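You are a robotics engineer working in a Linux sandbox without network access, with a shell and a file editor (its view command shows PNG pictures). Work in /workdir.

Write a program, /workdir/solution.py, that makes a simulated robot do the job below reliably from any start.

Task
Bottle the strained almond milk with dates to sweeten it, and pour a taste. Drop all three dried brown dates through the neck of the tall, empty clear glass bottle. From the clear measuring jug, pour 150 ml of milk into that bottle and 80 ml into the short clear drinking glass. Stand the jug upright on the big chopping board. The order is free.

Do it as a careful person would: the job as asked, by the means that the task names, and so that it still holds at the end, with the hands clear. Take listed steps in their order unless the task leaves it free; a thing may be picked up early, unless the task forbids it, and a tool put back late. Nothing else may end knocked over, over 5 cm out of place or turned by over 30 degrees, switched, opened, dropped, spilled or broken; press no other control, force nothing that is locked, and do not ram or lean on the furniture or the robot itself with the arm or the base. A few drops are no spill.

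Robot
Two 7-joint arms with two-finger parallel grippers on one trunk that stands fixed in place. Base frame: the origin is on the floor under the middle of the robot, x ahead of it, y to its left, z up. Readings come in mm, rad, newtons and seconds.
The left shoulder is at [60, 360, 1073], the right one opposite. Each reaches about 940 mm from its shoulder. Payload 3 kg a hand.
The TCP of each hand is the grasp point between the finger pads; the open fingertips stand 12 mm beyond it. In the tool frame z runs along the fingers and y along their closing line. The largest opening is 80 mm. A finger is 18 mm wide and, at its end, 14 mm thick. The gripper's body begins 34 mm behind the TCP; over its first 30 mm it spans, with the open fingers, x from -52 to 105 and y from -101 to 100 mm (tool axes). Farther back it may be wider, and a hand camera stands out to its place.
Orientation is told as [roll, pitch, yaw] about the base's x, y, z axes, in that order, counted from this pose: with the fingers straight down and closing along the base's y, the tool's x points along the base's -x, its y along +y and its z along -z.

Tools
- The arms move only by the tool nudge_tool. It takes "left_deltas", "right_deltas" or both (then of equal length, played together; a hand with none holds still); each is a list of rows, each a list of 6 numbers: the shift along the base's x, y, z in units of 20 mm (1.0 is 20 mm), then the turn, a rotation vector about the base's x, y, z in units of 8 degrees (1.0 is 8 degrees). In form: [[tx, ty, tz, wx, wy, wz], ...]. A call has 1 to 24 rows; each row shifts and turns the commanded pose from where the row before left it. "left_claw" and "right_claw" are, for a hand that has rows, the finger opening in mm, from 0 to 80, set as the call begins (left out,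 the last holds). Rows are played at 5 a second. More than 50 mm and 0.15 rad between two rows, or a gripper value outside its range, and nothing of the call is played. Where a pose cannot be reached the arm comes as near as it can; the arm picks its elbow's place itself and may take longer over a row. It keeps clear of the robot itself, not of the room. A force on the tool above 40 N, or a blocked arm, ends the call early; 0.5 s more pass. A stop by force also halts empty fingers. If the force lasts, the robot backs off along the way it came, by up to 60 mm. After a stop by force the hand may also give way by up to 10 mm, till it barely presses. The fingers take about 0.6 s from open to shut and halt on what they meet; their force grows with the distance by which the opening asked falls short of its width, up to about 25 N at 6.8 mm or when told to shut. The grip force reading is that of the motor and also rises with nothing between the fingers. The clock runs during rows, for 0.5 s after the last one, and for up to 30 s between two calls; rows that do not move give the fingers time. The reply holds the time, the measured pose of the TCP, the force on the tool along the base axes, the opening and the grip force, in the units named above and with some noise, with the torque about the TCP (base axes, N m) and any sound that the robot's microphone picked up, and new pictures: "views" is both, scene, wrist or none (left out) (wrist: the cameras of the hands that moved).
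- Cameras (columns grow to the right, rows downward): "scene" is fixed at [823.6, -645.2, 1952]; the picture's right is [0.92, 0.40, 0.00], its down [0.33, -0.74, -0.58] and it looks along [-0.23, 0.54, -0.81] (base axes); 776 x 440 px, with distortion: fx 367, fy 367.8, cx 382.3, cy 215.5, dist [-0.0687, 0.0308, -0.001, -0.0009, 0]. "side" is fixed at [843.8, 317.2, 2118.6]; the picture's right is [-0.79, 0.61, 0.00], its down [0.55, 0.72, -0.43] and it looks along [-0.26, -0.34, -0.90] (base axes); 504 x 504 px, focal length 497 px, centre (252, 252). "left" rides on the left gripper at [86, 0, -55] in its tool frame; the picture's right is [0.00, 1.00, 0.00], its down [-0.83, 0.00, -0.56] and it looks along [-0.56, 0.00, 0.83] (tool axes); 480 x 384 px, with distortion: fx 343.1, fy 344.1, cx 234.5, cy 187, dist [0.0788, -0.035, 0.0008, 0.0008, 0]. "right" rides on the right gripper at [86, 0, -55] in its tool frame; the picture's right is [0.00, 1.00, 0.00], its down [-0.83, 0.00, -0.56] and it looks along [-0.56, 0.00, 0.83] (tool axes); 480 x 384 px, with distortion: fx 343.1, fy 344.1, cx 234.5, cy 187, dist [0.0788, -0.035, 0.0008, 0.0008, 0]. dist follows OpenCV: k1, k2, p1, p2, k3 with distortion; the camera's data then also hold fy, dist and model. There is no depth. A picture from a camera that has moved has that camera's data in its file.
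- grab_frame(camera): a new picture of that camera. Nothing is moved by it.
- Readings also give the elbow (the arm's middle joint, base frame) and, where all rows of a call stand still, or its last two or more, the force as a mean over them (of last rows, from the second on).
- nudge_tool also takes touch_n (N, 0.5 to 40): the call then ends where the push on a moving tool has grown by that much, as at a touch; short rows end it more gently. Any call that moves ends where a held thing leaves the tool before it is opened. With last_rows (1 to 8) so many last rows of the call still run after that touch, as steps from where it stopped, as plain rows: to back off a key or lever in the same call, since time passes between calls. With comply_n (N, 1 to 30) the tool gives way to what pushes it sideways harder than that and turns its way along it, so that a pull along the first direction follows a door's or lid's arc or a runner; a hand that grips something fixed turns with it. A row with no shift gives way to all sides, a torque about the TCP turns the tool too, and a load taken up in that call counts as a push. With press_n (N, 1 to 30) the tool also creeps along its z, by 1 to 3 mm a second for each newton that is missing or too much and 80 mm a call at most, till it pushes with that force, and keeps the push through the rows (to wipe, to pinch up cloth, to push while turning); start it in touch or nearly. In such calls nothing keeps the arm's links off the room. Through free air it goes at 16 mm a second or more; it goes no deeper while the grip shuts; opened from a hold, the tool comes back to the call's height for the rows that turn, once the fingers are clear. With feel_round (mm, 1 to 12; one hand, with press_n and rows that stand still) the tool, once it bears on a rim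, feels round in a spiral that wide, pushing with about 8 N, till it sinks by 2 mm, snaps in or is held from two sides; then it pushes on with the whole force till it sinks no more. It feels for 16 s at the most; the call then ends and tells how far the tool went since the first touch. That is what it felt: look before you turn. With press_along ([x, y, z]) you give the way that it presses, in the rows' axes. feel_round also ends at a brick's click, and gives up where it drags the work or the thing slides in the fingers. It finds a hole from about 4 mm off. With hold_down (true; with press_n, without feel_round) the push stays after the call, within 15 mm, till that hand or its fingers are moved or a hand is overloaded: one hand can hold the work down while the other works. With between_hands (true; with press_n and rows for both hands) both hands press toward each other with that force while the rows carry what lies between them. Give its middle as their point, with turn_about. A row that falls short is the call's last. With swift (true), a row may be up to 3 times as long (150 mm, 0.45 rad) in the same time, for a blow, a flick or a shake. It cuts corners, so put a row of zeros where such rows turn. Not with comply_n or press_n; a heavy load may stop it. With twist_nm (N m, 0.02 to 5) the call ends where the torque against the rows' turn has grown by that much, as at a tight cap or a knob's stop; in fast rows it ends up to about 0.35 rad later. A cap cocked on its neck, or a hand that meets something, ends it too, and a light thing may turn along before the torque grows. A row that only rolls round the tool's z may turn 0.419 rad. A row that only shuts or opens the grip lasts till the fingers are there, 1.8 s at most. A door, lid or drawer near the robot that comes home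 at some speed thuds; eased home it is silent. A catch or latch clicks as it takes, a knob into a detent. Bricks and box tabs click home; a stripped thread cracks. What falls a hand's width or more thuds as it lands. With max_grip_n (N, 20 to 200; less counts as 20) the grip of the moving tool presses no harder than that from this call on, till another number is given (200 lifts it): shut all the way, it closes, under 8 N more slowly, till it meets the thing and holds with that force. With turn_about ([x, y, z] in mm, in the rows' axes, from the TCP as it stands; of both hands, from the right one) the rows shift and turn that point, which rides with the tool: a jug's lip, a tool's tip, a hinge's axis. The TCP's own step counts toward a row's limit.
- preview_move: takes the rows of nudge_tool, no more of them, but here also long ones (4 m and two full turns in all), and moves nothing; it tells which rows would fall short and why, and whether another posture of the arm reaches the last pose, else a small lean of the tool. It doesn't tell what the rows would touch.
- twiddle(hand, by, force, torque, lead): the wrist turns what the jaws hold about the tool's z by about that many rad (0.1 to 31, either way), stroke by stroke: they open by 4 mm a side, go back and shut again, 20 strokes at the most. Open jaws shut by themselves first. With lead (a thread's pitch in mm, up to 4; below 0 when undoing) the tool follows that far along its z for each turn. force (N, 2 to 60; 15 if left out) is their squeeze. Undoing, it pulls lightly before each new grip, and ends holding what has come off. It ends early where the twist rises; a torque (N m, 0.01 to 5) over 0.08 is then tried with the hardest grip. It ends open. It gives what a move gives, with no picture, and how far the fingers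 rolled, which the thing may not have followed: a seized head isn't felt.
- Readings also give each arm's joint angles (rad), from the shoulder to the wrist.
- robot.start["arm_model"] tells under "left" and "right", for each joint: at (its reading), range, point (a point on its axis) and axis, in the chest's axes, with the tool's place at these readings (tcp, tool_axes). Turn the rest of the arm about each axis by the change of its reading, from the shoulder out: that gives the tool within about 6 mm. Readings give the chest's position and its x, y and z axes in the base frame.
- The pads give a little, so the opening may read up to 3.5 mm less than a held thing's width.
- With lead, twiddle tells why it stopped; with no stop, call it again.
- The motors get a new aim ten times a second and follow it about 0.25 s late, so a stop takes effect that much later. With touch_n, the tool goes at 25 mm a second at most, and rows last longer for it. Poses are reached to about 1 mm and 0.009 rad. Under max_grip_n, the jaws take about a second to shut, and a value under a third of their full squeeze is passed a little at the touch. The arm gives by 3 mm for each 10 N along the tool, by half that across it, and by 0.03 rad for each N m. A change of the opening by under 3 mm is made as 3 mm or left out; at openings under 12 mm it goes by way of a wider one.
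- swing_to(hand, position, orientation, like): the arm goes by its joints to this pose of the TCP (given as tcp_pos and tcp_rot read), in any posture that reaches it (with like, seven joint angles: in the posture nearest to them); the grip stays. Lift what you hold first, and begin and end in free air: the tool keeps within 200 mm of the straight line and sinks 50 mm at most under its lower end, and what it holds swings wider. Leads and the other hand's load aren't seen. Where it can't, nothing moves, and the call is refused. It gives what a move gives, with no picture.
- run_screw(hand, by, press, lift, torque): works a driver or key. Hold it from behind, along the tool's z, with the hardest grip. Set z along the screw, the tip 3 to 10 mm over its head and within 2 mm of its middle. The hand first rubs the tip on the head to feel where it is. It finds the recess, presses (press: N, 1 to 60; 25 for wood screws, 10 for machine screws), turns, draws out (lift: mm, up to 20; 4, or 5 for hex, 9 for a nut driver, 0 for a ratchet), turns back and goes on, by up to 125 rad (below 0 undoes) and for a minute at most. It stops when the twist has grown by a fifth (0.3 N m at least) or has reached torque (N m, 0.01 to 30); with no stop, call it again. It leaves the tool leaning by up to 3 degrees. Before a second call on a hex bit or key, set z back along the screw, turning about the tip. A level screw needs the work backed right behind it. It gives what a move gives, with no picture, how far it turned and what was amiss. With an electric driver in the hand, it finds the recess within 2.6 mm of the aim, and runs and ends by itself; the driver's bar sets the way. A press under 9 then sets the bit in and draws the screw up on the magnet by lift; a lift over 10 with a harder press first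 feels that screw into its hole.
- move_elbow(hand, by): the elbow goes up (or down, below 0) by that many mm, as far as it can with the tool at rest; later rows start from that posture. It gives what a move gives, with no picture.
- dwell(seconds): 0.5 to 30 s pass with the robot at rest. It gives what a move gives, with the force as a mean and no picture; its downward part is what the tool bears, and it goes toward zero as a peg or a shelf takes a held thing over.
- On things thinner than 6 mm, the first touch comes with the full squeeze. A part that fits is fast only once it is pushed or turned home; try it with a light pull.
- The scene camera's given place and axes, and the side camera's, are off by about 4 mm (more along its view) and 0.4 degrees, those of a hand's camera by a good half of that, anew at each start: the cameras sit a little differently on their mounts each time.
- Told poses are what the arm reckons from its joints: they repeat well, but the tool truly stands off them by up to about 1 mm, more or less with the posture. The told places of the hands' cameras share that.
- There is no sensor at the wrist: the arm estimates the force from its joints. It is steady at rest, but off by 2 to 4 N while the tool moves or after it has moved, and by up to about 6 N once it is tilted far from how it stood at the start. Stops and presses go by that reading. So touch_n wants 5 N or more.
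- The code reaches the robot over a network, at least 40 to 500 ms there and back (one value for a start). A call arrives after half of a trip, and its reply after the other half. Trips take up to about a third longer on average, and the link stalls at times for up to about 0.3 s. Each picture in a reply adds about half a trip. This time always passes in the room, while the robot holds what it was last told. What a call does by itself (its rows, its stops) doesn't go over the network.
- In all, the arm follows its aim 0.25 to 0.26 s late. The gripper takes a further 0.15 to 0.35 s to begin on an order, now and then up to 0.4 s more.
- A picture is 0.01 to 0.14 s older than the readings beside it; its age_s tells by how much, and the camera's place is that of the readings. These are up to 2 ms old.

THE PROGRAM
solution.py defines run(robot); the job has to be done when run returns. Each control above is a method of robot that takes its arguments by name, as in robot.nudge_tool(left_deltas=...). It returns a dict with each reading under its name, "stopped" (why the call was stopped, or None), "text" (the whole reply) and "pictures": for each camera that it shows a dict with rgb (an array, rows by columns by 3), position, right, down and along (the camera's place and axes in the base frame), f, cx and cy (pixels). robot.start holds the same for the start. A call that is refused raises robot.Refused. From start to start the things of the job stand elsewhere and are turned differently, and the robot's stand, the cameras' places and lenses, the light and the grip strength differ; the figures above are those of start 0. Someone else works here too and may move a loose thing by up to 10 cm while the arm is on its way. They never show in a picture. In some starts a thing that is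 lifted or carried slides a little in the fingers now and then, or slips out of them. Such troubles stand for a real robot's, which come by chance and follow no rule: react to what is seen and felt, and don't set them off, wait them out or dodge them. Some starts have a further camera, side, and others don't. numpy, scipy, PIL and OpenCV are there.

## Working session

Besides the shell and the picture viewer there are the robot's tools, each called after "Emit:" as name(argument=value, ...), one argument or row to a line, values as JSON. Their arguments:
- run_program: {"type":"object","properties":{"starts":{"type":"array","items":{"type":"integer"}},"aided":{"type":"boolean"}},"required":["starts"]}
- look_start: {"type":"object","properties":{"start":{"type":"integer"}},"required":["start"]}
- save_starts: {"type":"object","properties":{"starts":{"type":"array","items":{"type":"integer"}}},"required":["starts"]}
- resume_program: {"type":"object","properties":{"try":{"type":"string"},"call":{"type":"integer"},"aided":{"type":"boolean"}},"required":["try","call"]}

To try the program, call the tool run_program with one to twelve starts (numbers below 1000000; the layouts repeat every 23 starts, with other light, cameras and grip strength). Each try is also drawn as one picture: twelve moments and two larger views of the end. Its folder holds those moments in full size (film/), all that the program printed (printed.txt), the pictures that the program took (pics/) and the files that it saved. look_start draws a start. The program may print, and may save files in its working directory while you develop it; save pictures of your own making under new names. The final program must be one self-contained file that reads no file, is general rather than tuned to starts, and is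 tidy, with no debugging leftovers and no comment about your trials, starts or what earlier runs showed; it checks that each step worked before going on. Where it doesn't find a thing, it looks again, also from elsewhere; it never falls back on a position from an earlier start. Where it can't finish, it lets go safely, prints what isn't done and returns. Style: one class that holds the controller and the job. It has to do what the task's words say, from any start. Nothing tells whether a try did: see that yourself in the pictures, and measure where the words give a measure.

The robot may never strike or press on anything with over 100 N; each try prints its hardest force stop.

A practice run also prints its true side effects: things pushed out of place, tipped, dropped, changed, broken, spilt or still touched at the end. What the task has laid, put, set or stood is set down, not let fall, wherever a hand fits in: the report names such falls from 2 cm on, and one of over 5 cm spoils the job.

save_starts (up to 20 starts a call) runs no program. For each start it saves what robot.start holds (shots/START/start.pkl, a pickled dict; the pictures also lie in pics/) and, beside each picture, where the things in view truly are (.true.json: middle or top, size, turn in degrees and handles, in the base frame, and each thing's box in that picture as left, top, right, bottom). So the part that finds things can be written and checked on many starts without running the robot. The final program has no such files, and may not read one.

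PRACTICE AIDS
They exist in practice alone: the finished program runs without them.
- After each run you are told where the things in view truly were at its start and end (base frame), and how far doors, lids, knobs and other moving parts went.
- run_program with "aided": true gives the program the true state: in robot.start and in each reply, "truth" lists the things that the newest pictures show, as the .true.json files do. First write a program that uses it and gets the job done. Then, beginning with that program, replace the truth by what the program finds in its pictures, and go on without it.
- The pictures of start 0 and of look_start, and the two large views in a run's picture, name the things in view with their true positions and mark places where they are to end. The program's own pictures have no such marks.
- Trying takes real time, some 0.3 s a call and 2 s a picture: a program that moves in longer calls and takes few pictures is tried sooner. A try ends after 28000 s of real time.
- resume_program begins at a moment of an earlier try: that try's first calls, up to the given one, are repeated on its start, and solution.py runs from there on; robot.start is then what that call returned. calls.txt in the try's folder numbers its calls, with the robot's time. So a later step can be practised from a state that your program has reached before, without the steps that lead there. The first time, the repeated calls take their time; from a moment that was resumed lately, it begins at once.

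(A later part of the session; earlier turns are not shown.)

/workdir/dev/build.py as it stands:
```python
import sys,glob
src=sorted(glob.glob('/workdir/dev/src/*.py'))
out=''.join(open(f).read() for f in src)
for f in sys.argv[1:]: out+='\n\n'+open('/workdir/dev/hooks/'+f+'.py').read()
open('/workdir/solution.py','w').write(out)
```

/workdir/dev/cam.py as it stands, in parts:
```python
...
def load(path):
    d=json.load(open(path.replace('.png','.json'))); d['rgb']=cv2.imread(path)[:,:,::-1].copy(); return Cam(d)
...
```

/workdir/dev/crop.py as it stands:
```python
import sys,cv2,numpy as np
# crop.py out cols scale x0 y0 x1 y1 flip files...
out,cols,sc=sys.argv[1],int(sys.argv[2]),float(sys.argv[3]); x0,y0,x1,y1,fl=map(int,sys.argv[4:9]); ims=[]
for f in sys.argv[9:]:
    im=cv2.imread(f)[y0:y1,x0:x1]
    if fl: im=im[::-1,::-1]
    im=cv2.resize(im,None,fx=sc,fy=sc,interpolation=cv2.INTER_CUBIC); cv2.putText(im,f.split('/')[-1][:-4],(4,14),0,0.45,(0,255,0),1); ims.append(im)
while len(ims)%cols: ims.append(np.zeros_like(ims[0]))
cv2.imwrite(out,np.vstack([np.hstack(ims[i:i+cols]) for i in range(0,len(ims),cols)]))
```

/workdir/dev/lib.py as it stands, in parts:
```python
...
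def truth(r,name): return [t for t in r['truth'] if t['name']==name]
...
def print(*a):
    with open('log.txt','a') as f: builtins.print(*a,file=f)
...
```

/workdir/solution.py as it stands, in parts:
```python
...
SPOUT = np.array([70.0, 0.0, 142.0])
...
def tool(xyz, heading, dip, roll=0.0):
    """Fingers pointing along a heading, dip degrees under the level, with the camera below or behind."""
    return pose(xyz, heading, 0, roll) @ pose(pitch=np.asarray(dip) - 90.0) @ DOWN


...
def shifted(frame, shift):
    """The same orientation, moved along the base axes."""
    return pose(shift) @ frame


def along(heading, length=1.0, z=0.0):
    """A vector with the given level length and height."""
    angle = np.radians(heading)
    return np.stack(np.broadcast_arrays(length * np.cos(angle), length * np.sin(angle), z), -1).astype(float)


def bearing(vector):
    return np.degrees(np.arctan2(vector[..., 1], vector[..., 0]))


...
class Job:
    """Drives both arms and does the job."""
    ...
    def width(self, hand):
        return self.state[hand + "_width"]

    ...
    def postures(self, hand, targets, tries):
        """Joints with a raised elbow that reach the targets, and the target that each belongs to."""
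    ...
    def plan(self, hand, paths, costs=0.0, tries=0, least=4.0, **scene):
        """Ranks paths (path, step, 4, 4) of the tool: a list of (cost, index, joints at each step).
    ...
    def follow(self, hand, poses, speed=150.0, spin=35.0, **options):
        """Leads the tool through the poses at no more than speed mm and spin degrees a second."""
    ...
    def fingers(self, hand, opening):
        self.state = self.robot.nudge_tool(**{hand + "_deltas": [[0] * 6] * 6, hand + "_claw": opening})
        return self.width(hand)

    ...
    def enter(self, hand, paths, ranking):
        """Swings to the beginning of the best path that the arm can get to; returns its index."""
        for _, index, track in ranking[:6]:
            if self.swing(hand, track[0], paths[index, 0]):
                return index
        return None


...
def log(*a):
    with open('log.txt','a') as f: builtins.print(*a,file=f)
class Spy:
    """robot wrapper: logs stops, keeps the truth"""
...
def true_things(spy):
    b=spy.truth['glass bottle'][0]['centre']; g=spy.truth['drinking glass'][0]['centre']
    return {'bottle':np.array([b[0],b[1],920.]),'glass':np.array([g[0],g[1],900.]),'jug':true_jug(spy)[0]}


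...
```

View /workdir/dev/v.png

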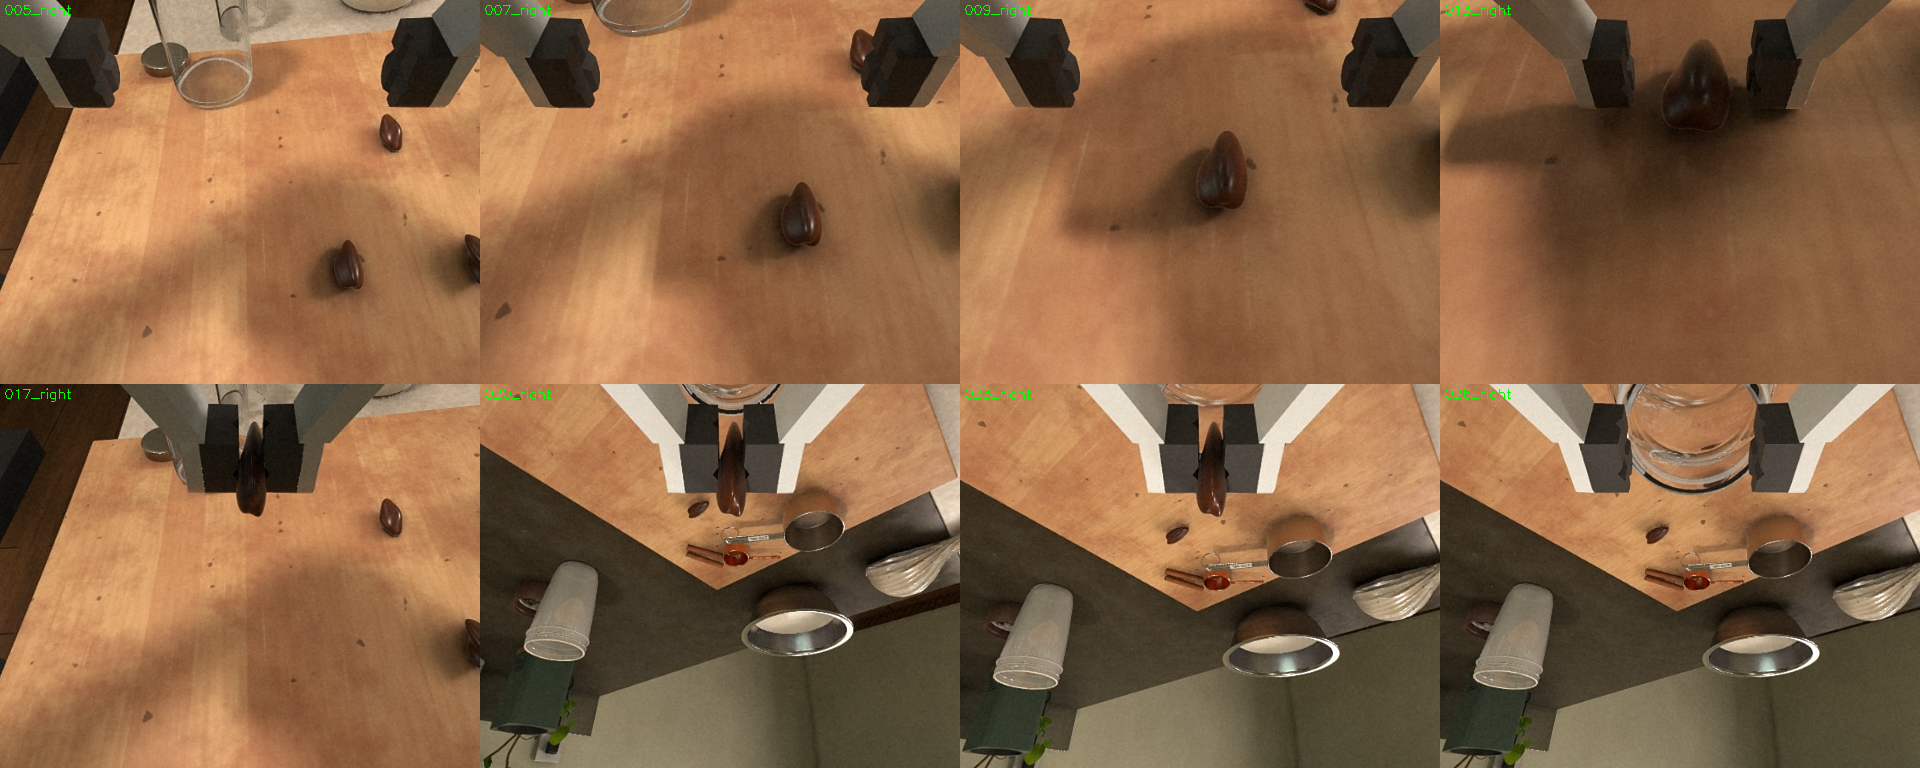

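```bash
cd /workdir
cat > dev/t3.py <<'E'
import pickle,sys
exec(open('/workdir/solution.py').read())
class F: pass
r=F(); r.start=pickle.load(open('/workdir/shots/15/start.pkl','rb')); j=Job(r)
for z in (936,1030,1116,1171,1250):
  o=[]
  for lean in (-15,0,10,20,30,45):
    d=np.arange(650,950,5.)
    T=tool(along(0,d,z)+[60,-360,0],0,90-lean)
    i,q=j.postures('right',T,6); ok=q[:,3]>0.62
    o.append(d[i[ok]].max())
  print(z,o)
E
python3 dev/t3.py
cat > dev/hooks/exp_date2.py <<'E'
JUG_SKIN=np.vstack([along(np.arange(0,360,30),r,z) for r,z in ((48,0),(52,50),(56,100),(60,144))]+[SPOUT[None]])
Job.setup=lambda s:None
def run(robot):
    spy=Spy(robot); j=Job(spy); j.things=true_things(spy); hand='right'
    def dates(): return [(np.array(t['centre']),t['yaw'],t['tilt']) for t in spy.truth['dried date']]
    D=dates(); log(D, spy.truth['dried date'][0])
    for w in (30,24,21,18,15,12,18,21,30): log('empty',w,j.fingers(hand,w),j.state[hand+'_finger_force'])
    j.fingers(hand,0); log('max',j.state[hand+'_finger_force'])
    last={589:18,592:16,550:14,639:12}.get(int(j.things['bottle'][0]),17)
    for n,(c,yaw,_) in enumerate(D):
        G=tool([c[0],c[1],933.5],yaw,90)[None]
        back=along(bearing(j.arms[hand].shoulder-c),80,180)
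        paths=np.stack([shifted(G,back),shifted(G,back/2),shifted(G,[0,0,40]),G],1)
        rank=j.plan(hand,paths,tries=12,floor=940,fingers=False)
        if not rank: continue
        i=j.enter(hand,paths,rank); j.follow(hand,paths[i,1:3],**{hand+'_claw':34}); j.follow(hand,paths[i,3],touch_n=10); spy.grab_frame(camera=hand)
        for w in np.arange(last+9,last-1,-3)+0.:
            log(n,'ask',w,'width',j.fingers(hand,w),j.state[hand+'_finger_force']); 
        j.state=spy.dwell(seconds=5); log('  later',j.width(hand),j.state[hand+'_finger_force']); spy.grab_frame(camera=hand)
        log('lift',j.follow(hand,paths[i,2]),j.width(hand),j.state[hand+'_finger_force']); spy.grab_frame(camera=hand); log(dates())
        j.follow(hand,paths[i,3]); j.fingers(hand,34); spy.grab_frame(camera=hand); j.follow(hand,paths[i,2::-1])
E
python3 dev/build.py log exp_date2
```

```text
936 [np.float64(740.0), np.float64(800.0), np.float64(835.0), np.float64(870.0), np.float64(895.0), np.float64(920.0)]
1030 [np.float64(725.0), np.float64(785.0), np.float64(820.0), np.float64(860.0), np.float64(890.0), np.float64(920.0)]
1116 [np.float64(695.0), np.float64(760.0), np.float64(800.0), np.float64(840.0), np.float64(870.0), np.float64(910.0)]
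1171 [np.float64(670.0), np.float64(735.0), np.float64(780.0), np.float64(820.0), np.float64(855.0), np.float64(900.0)]Traceback (most recent call last):
  File "/workdir/dev/t3.py", line 11, in <module>
    o.append(d[i[ok]].max())
             ~~~~~~~~~~~~^^
    return umr_maximum(a, axis, None, out, keepdims, initial, where)
ValueError: zero-size array to reduction operation maximum which has no identity
```

Emit:
run_program(
  starts=[0,2,15],
  aided=true,
)

```text
start 0: the program ran to its end; ended at 124 s after 59 calls; force stops 0; side effects: none; picture: runs/013_start0/film.png
truly, at the start (base frame, mm): dried date middle [700.0, -199.0, 928.0], turned 90.0 degrees; glass bottle middle [589.0, 28.0, 1038.0], turned 90.0 degrees; dried date middle [792.0, -198.0, 927.0], turned 91.0 degrees; dried date middle [759.0, -71.0, 928.0], turned 90.0 degrees; measuring jug middle [793.0, 223.0, 972.0], turned -160.0 degrees; drinking glass middle [544.0, 203.0, 955.0], turned -172.0 degrees; big chopping board middle [708.0, -117.0, 910.0], turned 90.0 degrees
truly, at the end (base frame, mm): dried date middle [699.0, -198.0, 928.0], turned 90.0 degrees; glass bottle middle [589.0, 28.0, 1038.0], turned 90.0 degrees; dried date middle [791.0, -197.0, 927.0], turned 90.0 degrees; dried date middle [758.0, -71.0, 928.0], turned 91.0 degrees; measuring jug middle [793.0, 223.0, 972.0], turned -160.0 degrees; drinking glass middle [544.0, 203.0, 955.0], turned -172.0 degrees; big chopping board middle [708.0, -117.0, 910.0], turned 90.0 degrees; hanging ring middle [843.0, -180.0, 952.0], turned to -0.0 degrees (shut -80.0, open 80.0); steel measuring cup middle [883.0, -114.0, 943.0], turned -121.0 degrees; bottle lid middle [526.0, 73.0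, 926.0], turned 90.0 degrees; copper measuring scoop middle [923.0, -197.0, 931.0], turned 52.0 degrees; cinnamon stick middle [878.0, -261.0, 925.0], turned 27.0 degrees; cinnamon stick middle [892.0, -278.0, 925.0], turned 20.0 degrees; blender cup middle [781.0, -516.0, 984.0], turned 90.0 degrees
truly, parts that move: hanging ring turns from -80 (shut) to 80 (open) degrees: -0 at the start, -0 to -0 on the way, -0 at the end; top peninsula chest drawer slides from 0 (shut) to 475 (open) mm: 0 at the start, 0 to 0 on the way, 0 at the end; second peninsula chest drawer slides from 0 (shut) to 475 (open) mm: 0 at the start, 0 to 0 on the way, 0 at the end; third peninsula chest drawer slides from 0 (shut) to 475 (open) mm: 0 at the start, 0 to 0 on the way, 0 at the end

start 2: the program ran to its end; ended at 104 s after 59 calls; force stops 0; side effects: none; picture: runs/013_start2/film.png
truly, at the start (base frame, mm): dried date middle [696.0, -285.0, 928.0], turned 88.0 degrees; glass bottle middle [592.0, -55.0, 1038.0], turned 88.0 degrees; dried date middle [787.0, -288.0, 927.0], turned 89.0 degrees; dried date middle [759.0, -160.0, 928.0], turned 89.0 degrees; measuring jug middle [721.0, 190.0, 972.0], turned 90.0 degrees; drinking glass middle [586.0, 187.0, 955.0], turned 110.0 degrees; big chopping board middle [706.0, -204.0, 910.0], turned 89.0 degrees
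truly, at the end (base frame, mm): dried date middle [696.0, -285.0, 928.0], turned 88.0 degrees; glass bottle middle [592.0, -55.0, 1038.0], turned 88.0 degrees; dried date middle [786.0, -287.0, 927.0], turned 88.0 degrees; dried date middle [759.0, -159.0, 928.0], turned 89.0 degrees; measuring jug middle [721.0, 190.0, 972.0], turned 90.0 degrees; drinking glass middle [586.0, 187.0, 955.0], turned 110.0 degrees; big chopping board middle [706.0, -204.0, 910.0], turned 89.0 degrees; hanging ring middle [839.0, -271.0, 952.0], turned to -0.0 degrees (shut -80.0, open 80.0); steel measuring cup middle [881.0, -206.0, 943.0], turned -123.0 degrees; bottle lid middle [530.0, -7.0, 926.0], turned 88.0 degrees; copper measuring scoop middle [918.0, -291.0, 931.0], turned 50.0 degrees; cinnamon stick middle [871.0, -353.0, 925.0], turned 25.0 degrees; cinnamon stick middle [885.0, -371.0, 925.0], turned 18.0 degrees; blender cup middle [781.0, -566.0, 984.0], turned 90.0 degrees
truly, parts that move: hanging ring turns from -80 (shut) to 80 (open) degrees: -0 at the start, -0 to -0 on the way, -0 at the end; second peninsula chest drawer slides from 0 (shut) to 475 (open) mm: 0 at the start, 0 to 0 on the way, 0 at the end; third peninsula chest drawer slides from 0 (shut) to 475 (open) mm: 0 at the start, 0 to 0 on the way, 0 at the end

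start 15: the program ran to its end; ended at 52 s after 27 calls; force stops 0; side effects: none; picture: runs/013_start15/film.png
truly, at the start (base frame, mm): dried date middle [750.0, -149.0, 928.0], turned 90.0 degrees; glass bottle middle [639.0, 78.0, 1038.0], turned 90.0 degrees; dried date middle [842.0, -148.0, 927.0], turned 91.0 degrees; dried date middle [809.0, -21.0, 928.0], turned 90.0 degrees; measuring jug middle [872.0, 264.0, 972.0], turned -23.0 degrees; drinking glass middle [670.0, 233.0, 955.0], turned 77.0 degrees; big chopping board middle [758.0, -67.0, 910.0], turned 90.0 degrees
truly, at the end (base frame, mm): dried date middle [750.0, -149.0, 928.0], turned 90.0 degrees; glass bottle middle [639.0, 78.0, 1038.0], turned 90.0 degrees; dried date middle [842.0, -148.0, 927.0], turned 91.0 degrees; dried date middle [809.0, -21.0, 928.0], turned 90.0 degrees; measuring jug middle [872.0, 264.0, 972.0], turned -23.0 degrees; drinking glass middle [670.0, 233.0, 955.0], turned 77.0 degrees; big chopping board middle [758.0, -67.0, 910.0], turned 90.0 degrees; hanging ring middle [893.0, -130.0, 952.0], turned to -0.0 degrees (shut -80.0, open 80.0); cinnamon stick middle [928.0, -211.0, 925.0], turned 27.0 degrees; cinnamon stick middle [942.0, -228.0, 925.0], turned 20.0 degrees; copper measuring scoop middle [973.0, -147.0, 931.0], turned 52.0 degrees; top peninsula chest drawer middle [765.0, -182.0, 779.0], slid to 0.0 (shut 0.0, open 475.0); blender cup middle [831.0, -466.0, 984.0], turned 90.0 degrees; steel measuring cup middle [933.0, -64.0, 943.0], turned -121.0 degrees; bottle lid middle [576.0, 123.0, 926.0], turned 90.0 degrees
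truly, parts that move: hanging ring turns from -80 (shut) to 80 (open) degrees: -0 at the start, -0 to -0 on the way, -0 at the end; top peninsula chest drawer slides from 0 (shut) to 475 (open) mm: 0 at the start, 0 to 0 on the way, 0 at the end; second peninsula chest drawer slides from 0 (shut) to 475 (open) mm: 0 at the start, 0 to 0 on the way, 0 at the end
```

```bash
cd /workdir; for s in 0 2 15; do echo == $s; cut -c1-400 runs/013_start$s/log.txt | grep -v '^\[(' | tr '\n' ';' | sed 's/;lift/\nlift/g'; done; head -1 runs/013_start0/log.txt | cut -c150-600; cd dev; python3 crop.py v.png 6 1.5 140 240 340 384 1 $(ls ../runs/013_start{0,2,15}/pics/*right.png | grep -v 000_)
```

```text
== 0
empty 30 30.4 0.1;empty 24 24.5 0.1;empty 21 21.4 0.0;empty 18 18.4 0.0;empty 15 15.5 0.0;empty 12 12.4 0.1;empty 18 18.4 0.0;empty 21 21.4 0.0;empty 30 30.4 0.0;max 18.0;0 ask 27.0 width 27.0 0.0;0 ask 24.0 width 23.9 0.0;0 ask 21.0 width 21.1 0.0;0 ask 18.0 width 19.1 2.5;  later 19.1 3.4
lift True 19.1 2.4;1 ask 27.0 width 27.2 0.0;1 ask 24.0 width 24.1 0.0;1 ask 21.0 width 21.1 0.0;1 ask 18.0 width 18.2 0.3;  later 18.2 0.5
lift True 18.2 0.1;2 ask 27.0 width 27.2 0.0;2 ask 24.0 width 24.1 0.1;2 ask 21.0 width 21.2 0.1;   [51 t=107.6] STOP nudge_tool stopped in row 5 (right hand): the held thing left the tool; the commanded pose is now the measured one;2 ask 18.0 width 16.2 18.8;  later 16.0 18.6
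lift True 16.0 18.4;== 2
empty 30 30.4 0.0;empty 24 24.4 0.2;empty 21 21.4 0.0;empty 18 18.4 0.1;empty 15 15.4 0.0;empty 12 12.4 0.1;empty 18 18.4 0.2;empty 21 21.4 0.0;empty 30 30.4 0.1;max 22.8;0 ask 25.0 width 25.1 0.1;0 ask 22.0 width 22.1 0.0;0 ask 19.0 width 19.3 1.6;0 ask 16.0 width 17.7 7.8;  later 17.7 8.3
lift True 17.7 7.4;1 ask 25.0 width 24.8 0.0;1 ask 22.0 width 21.9 0.0;1 ask 19.0 width 18.9 0.1;1 ask 16.0 width 17.0 4.0;  later 17.0 3.8
lift True 17.0 4.1;2 ask 25.0 width 25.1 0.0;2 ask 22.0 width 22.1 0.0;2 ask 19.0 width 19.3 1.0;2 ask 16.0 width 17.7 8.1;  later 17.7 8.1
lift True 17.7 8.2;== 15
empty 30 30.3 0.1;empty 24 24.5 0.0;empty 21 21.4 0.1;empty 18 18.4 0.0;empty 15 15.3 0.1;empty 12 12.2 0.1;empty 18 18.4 0.0;empty 21 21.4 0.0;empty 30 30.3 0.1;max 29.8;0 ask 21.0 width 21.1 0.0;0 ask 18.0 width 18.7 3.1;0 ask 15.0 width 17.3 11.0;0 ask 12.0 width 15.3 17.2;  later 15.3 17.2
lift True 15.3 16.9;entre': [700.0, -199.0, 928.0], 'size': [40.0, 20.0, 17.0], 'yaw': 90.0, 'tilt': 10, 'foot_top_z': [916.0, 940.0]}
```

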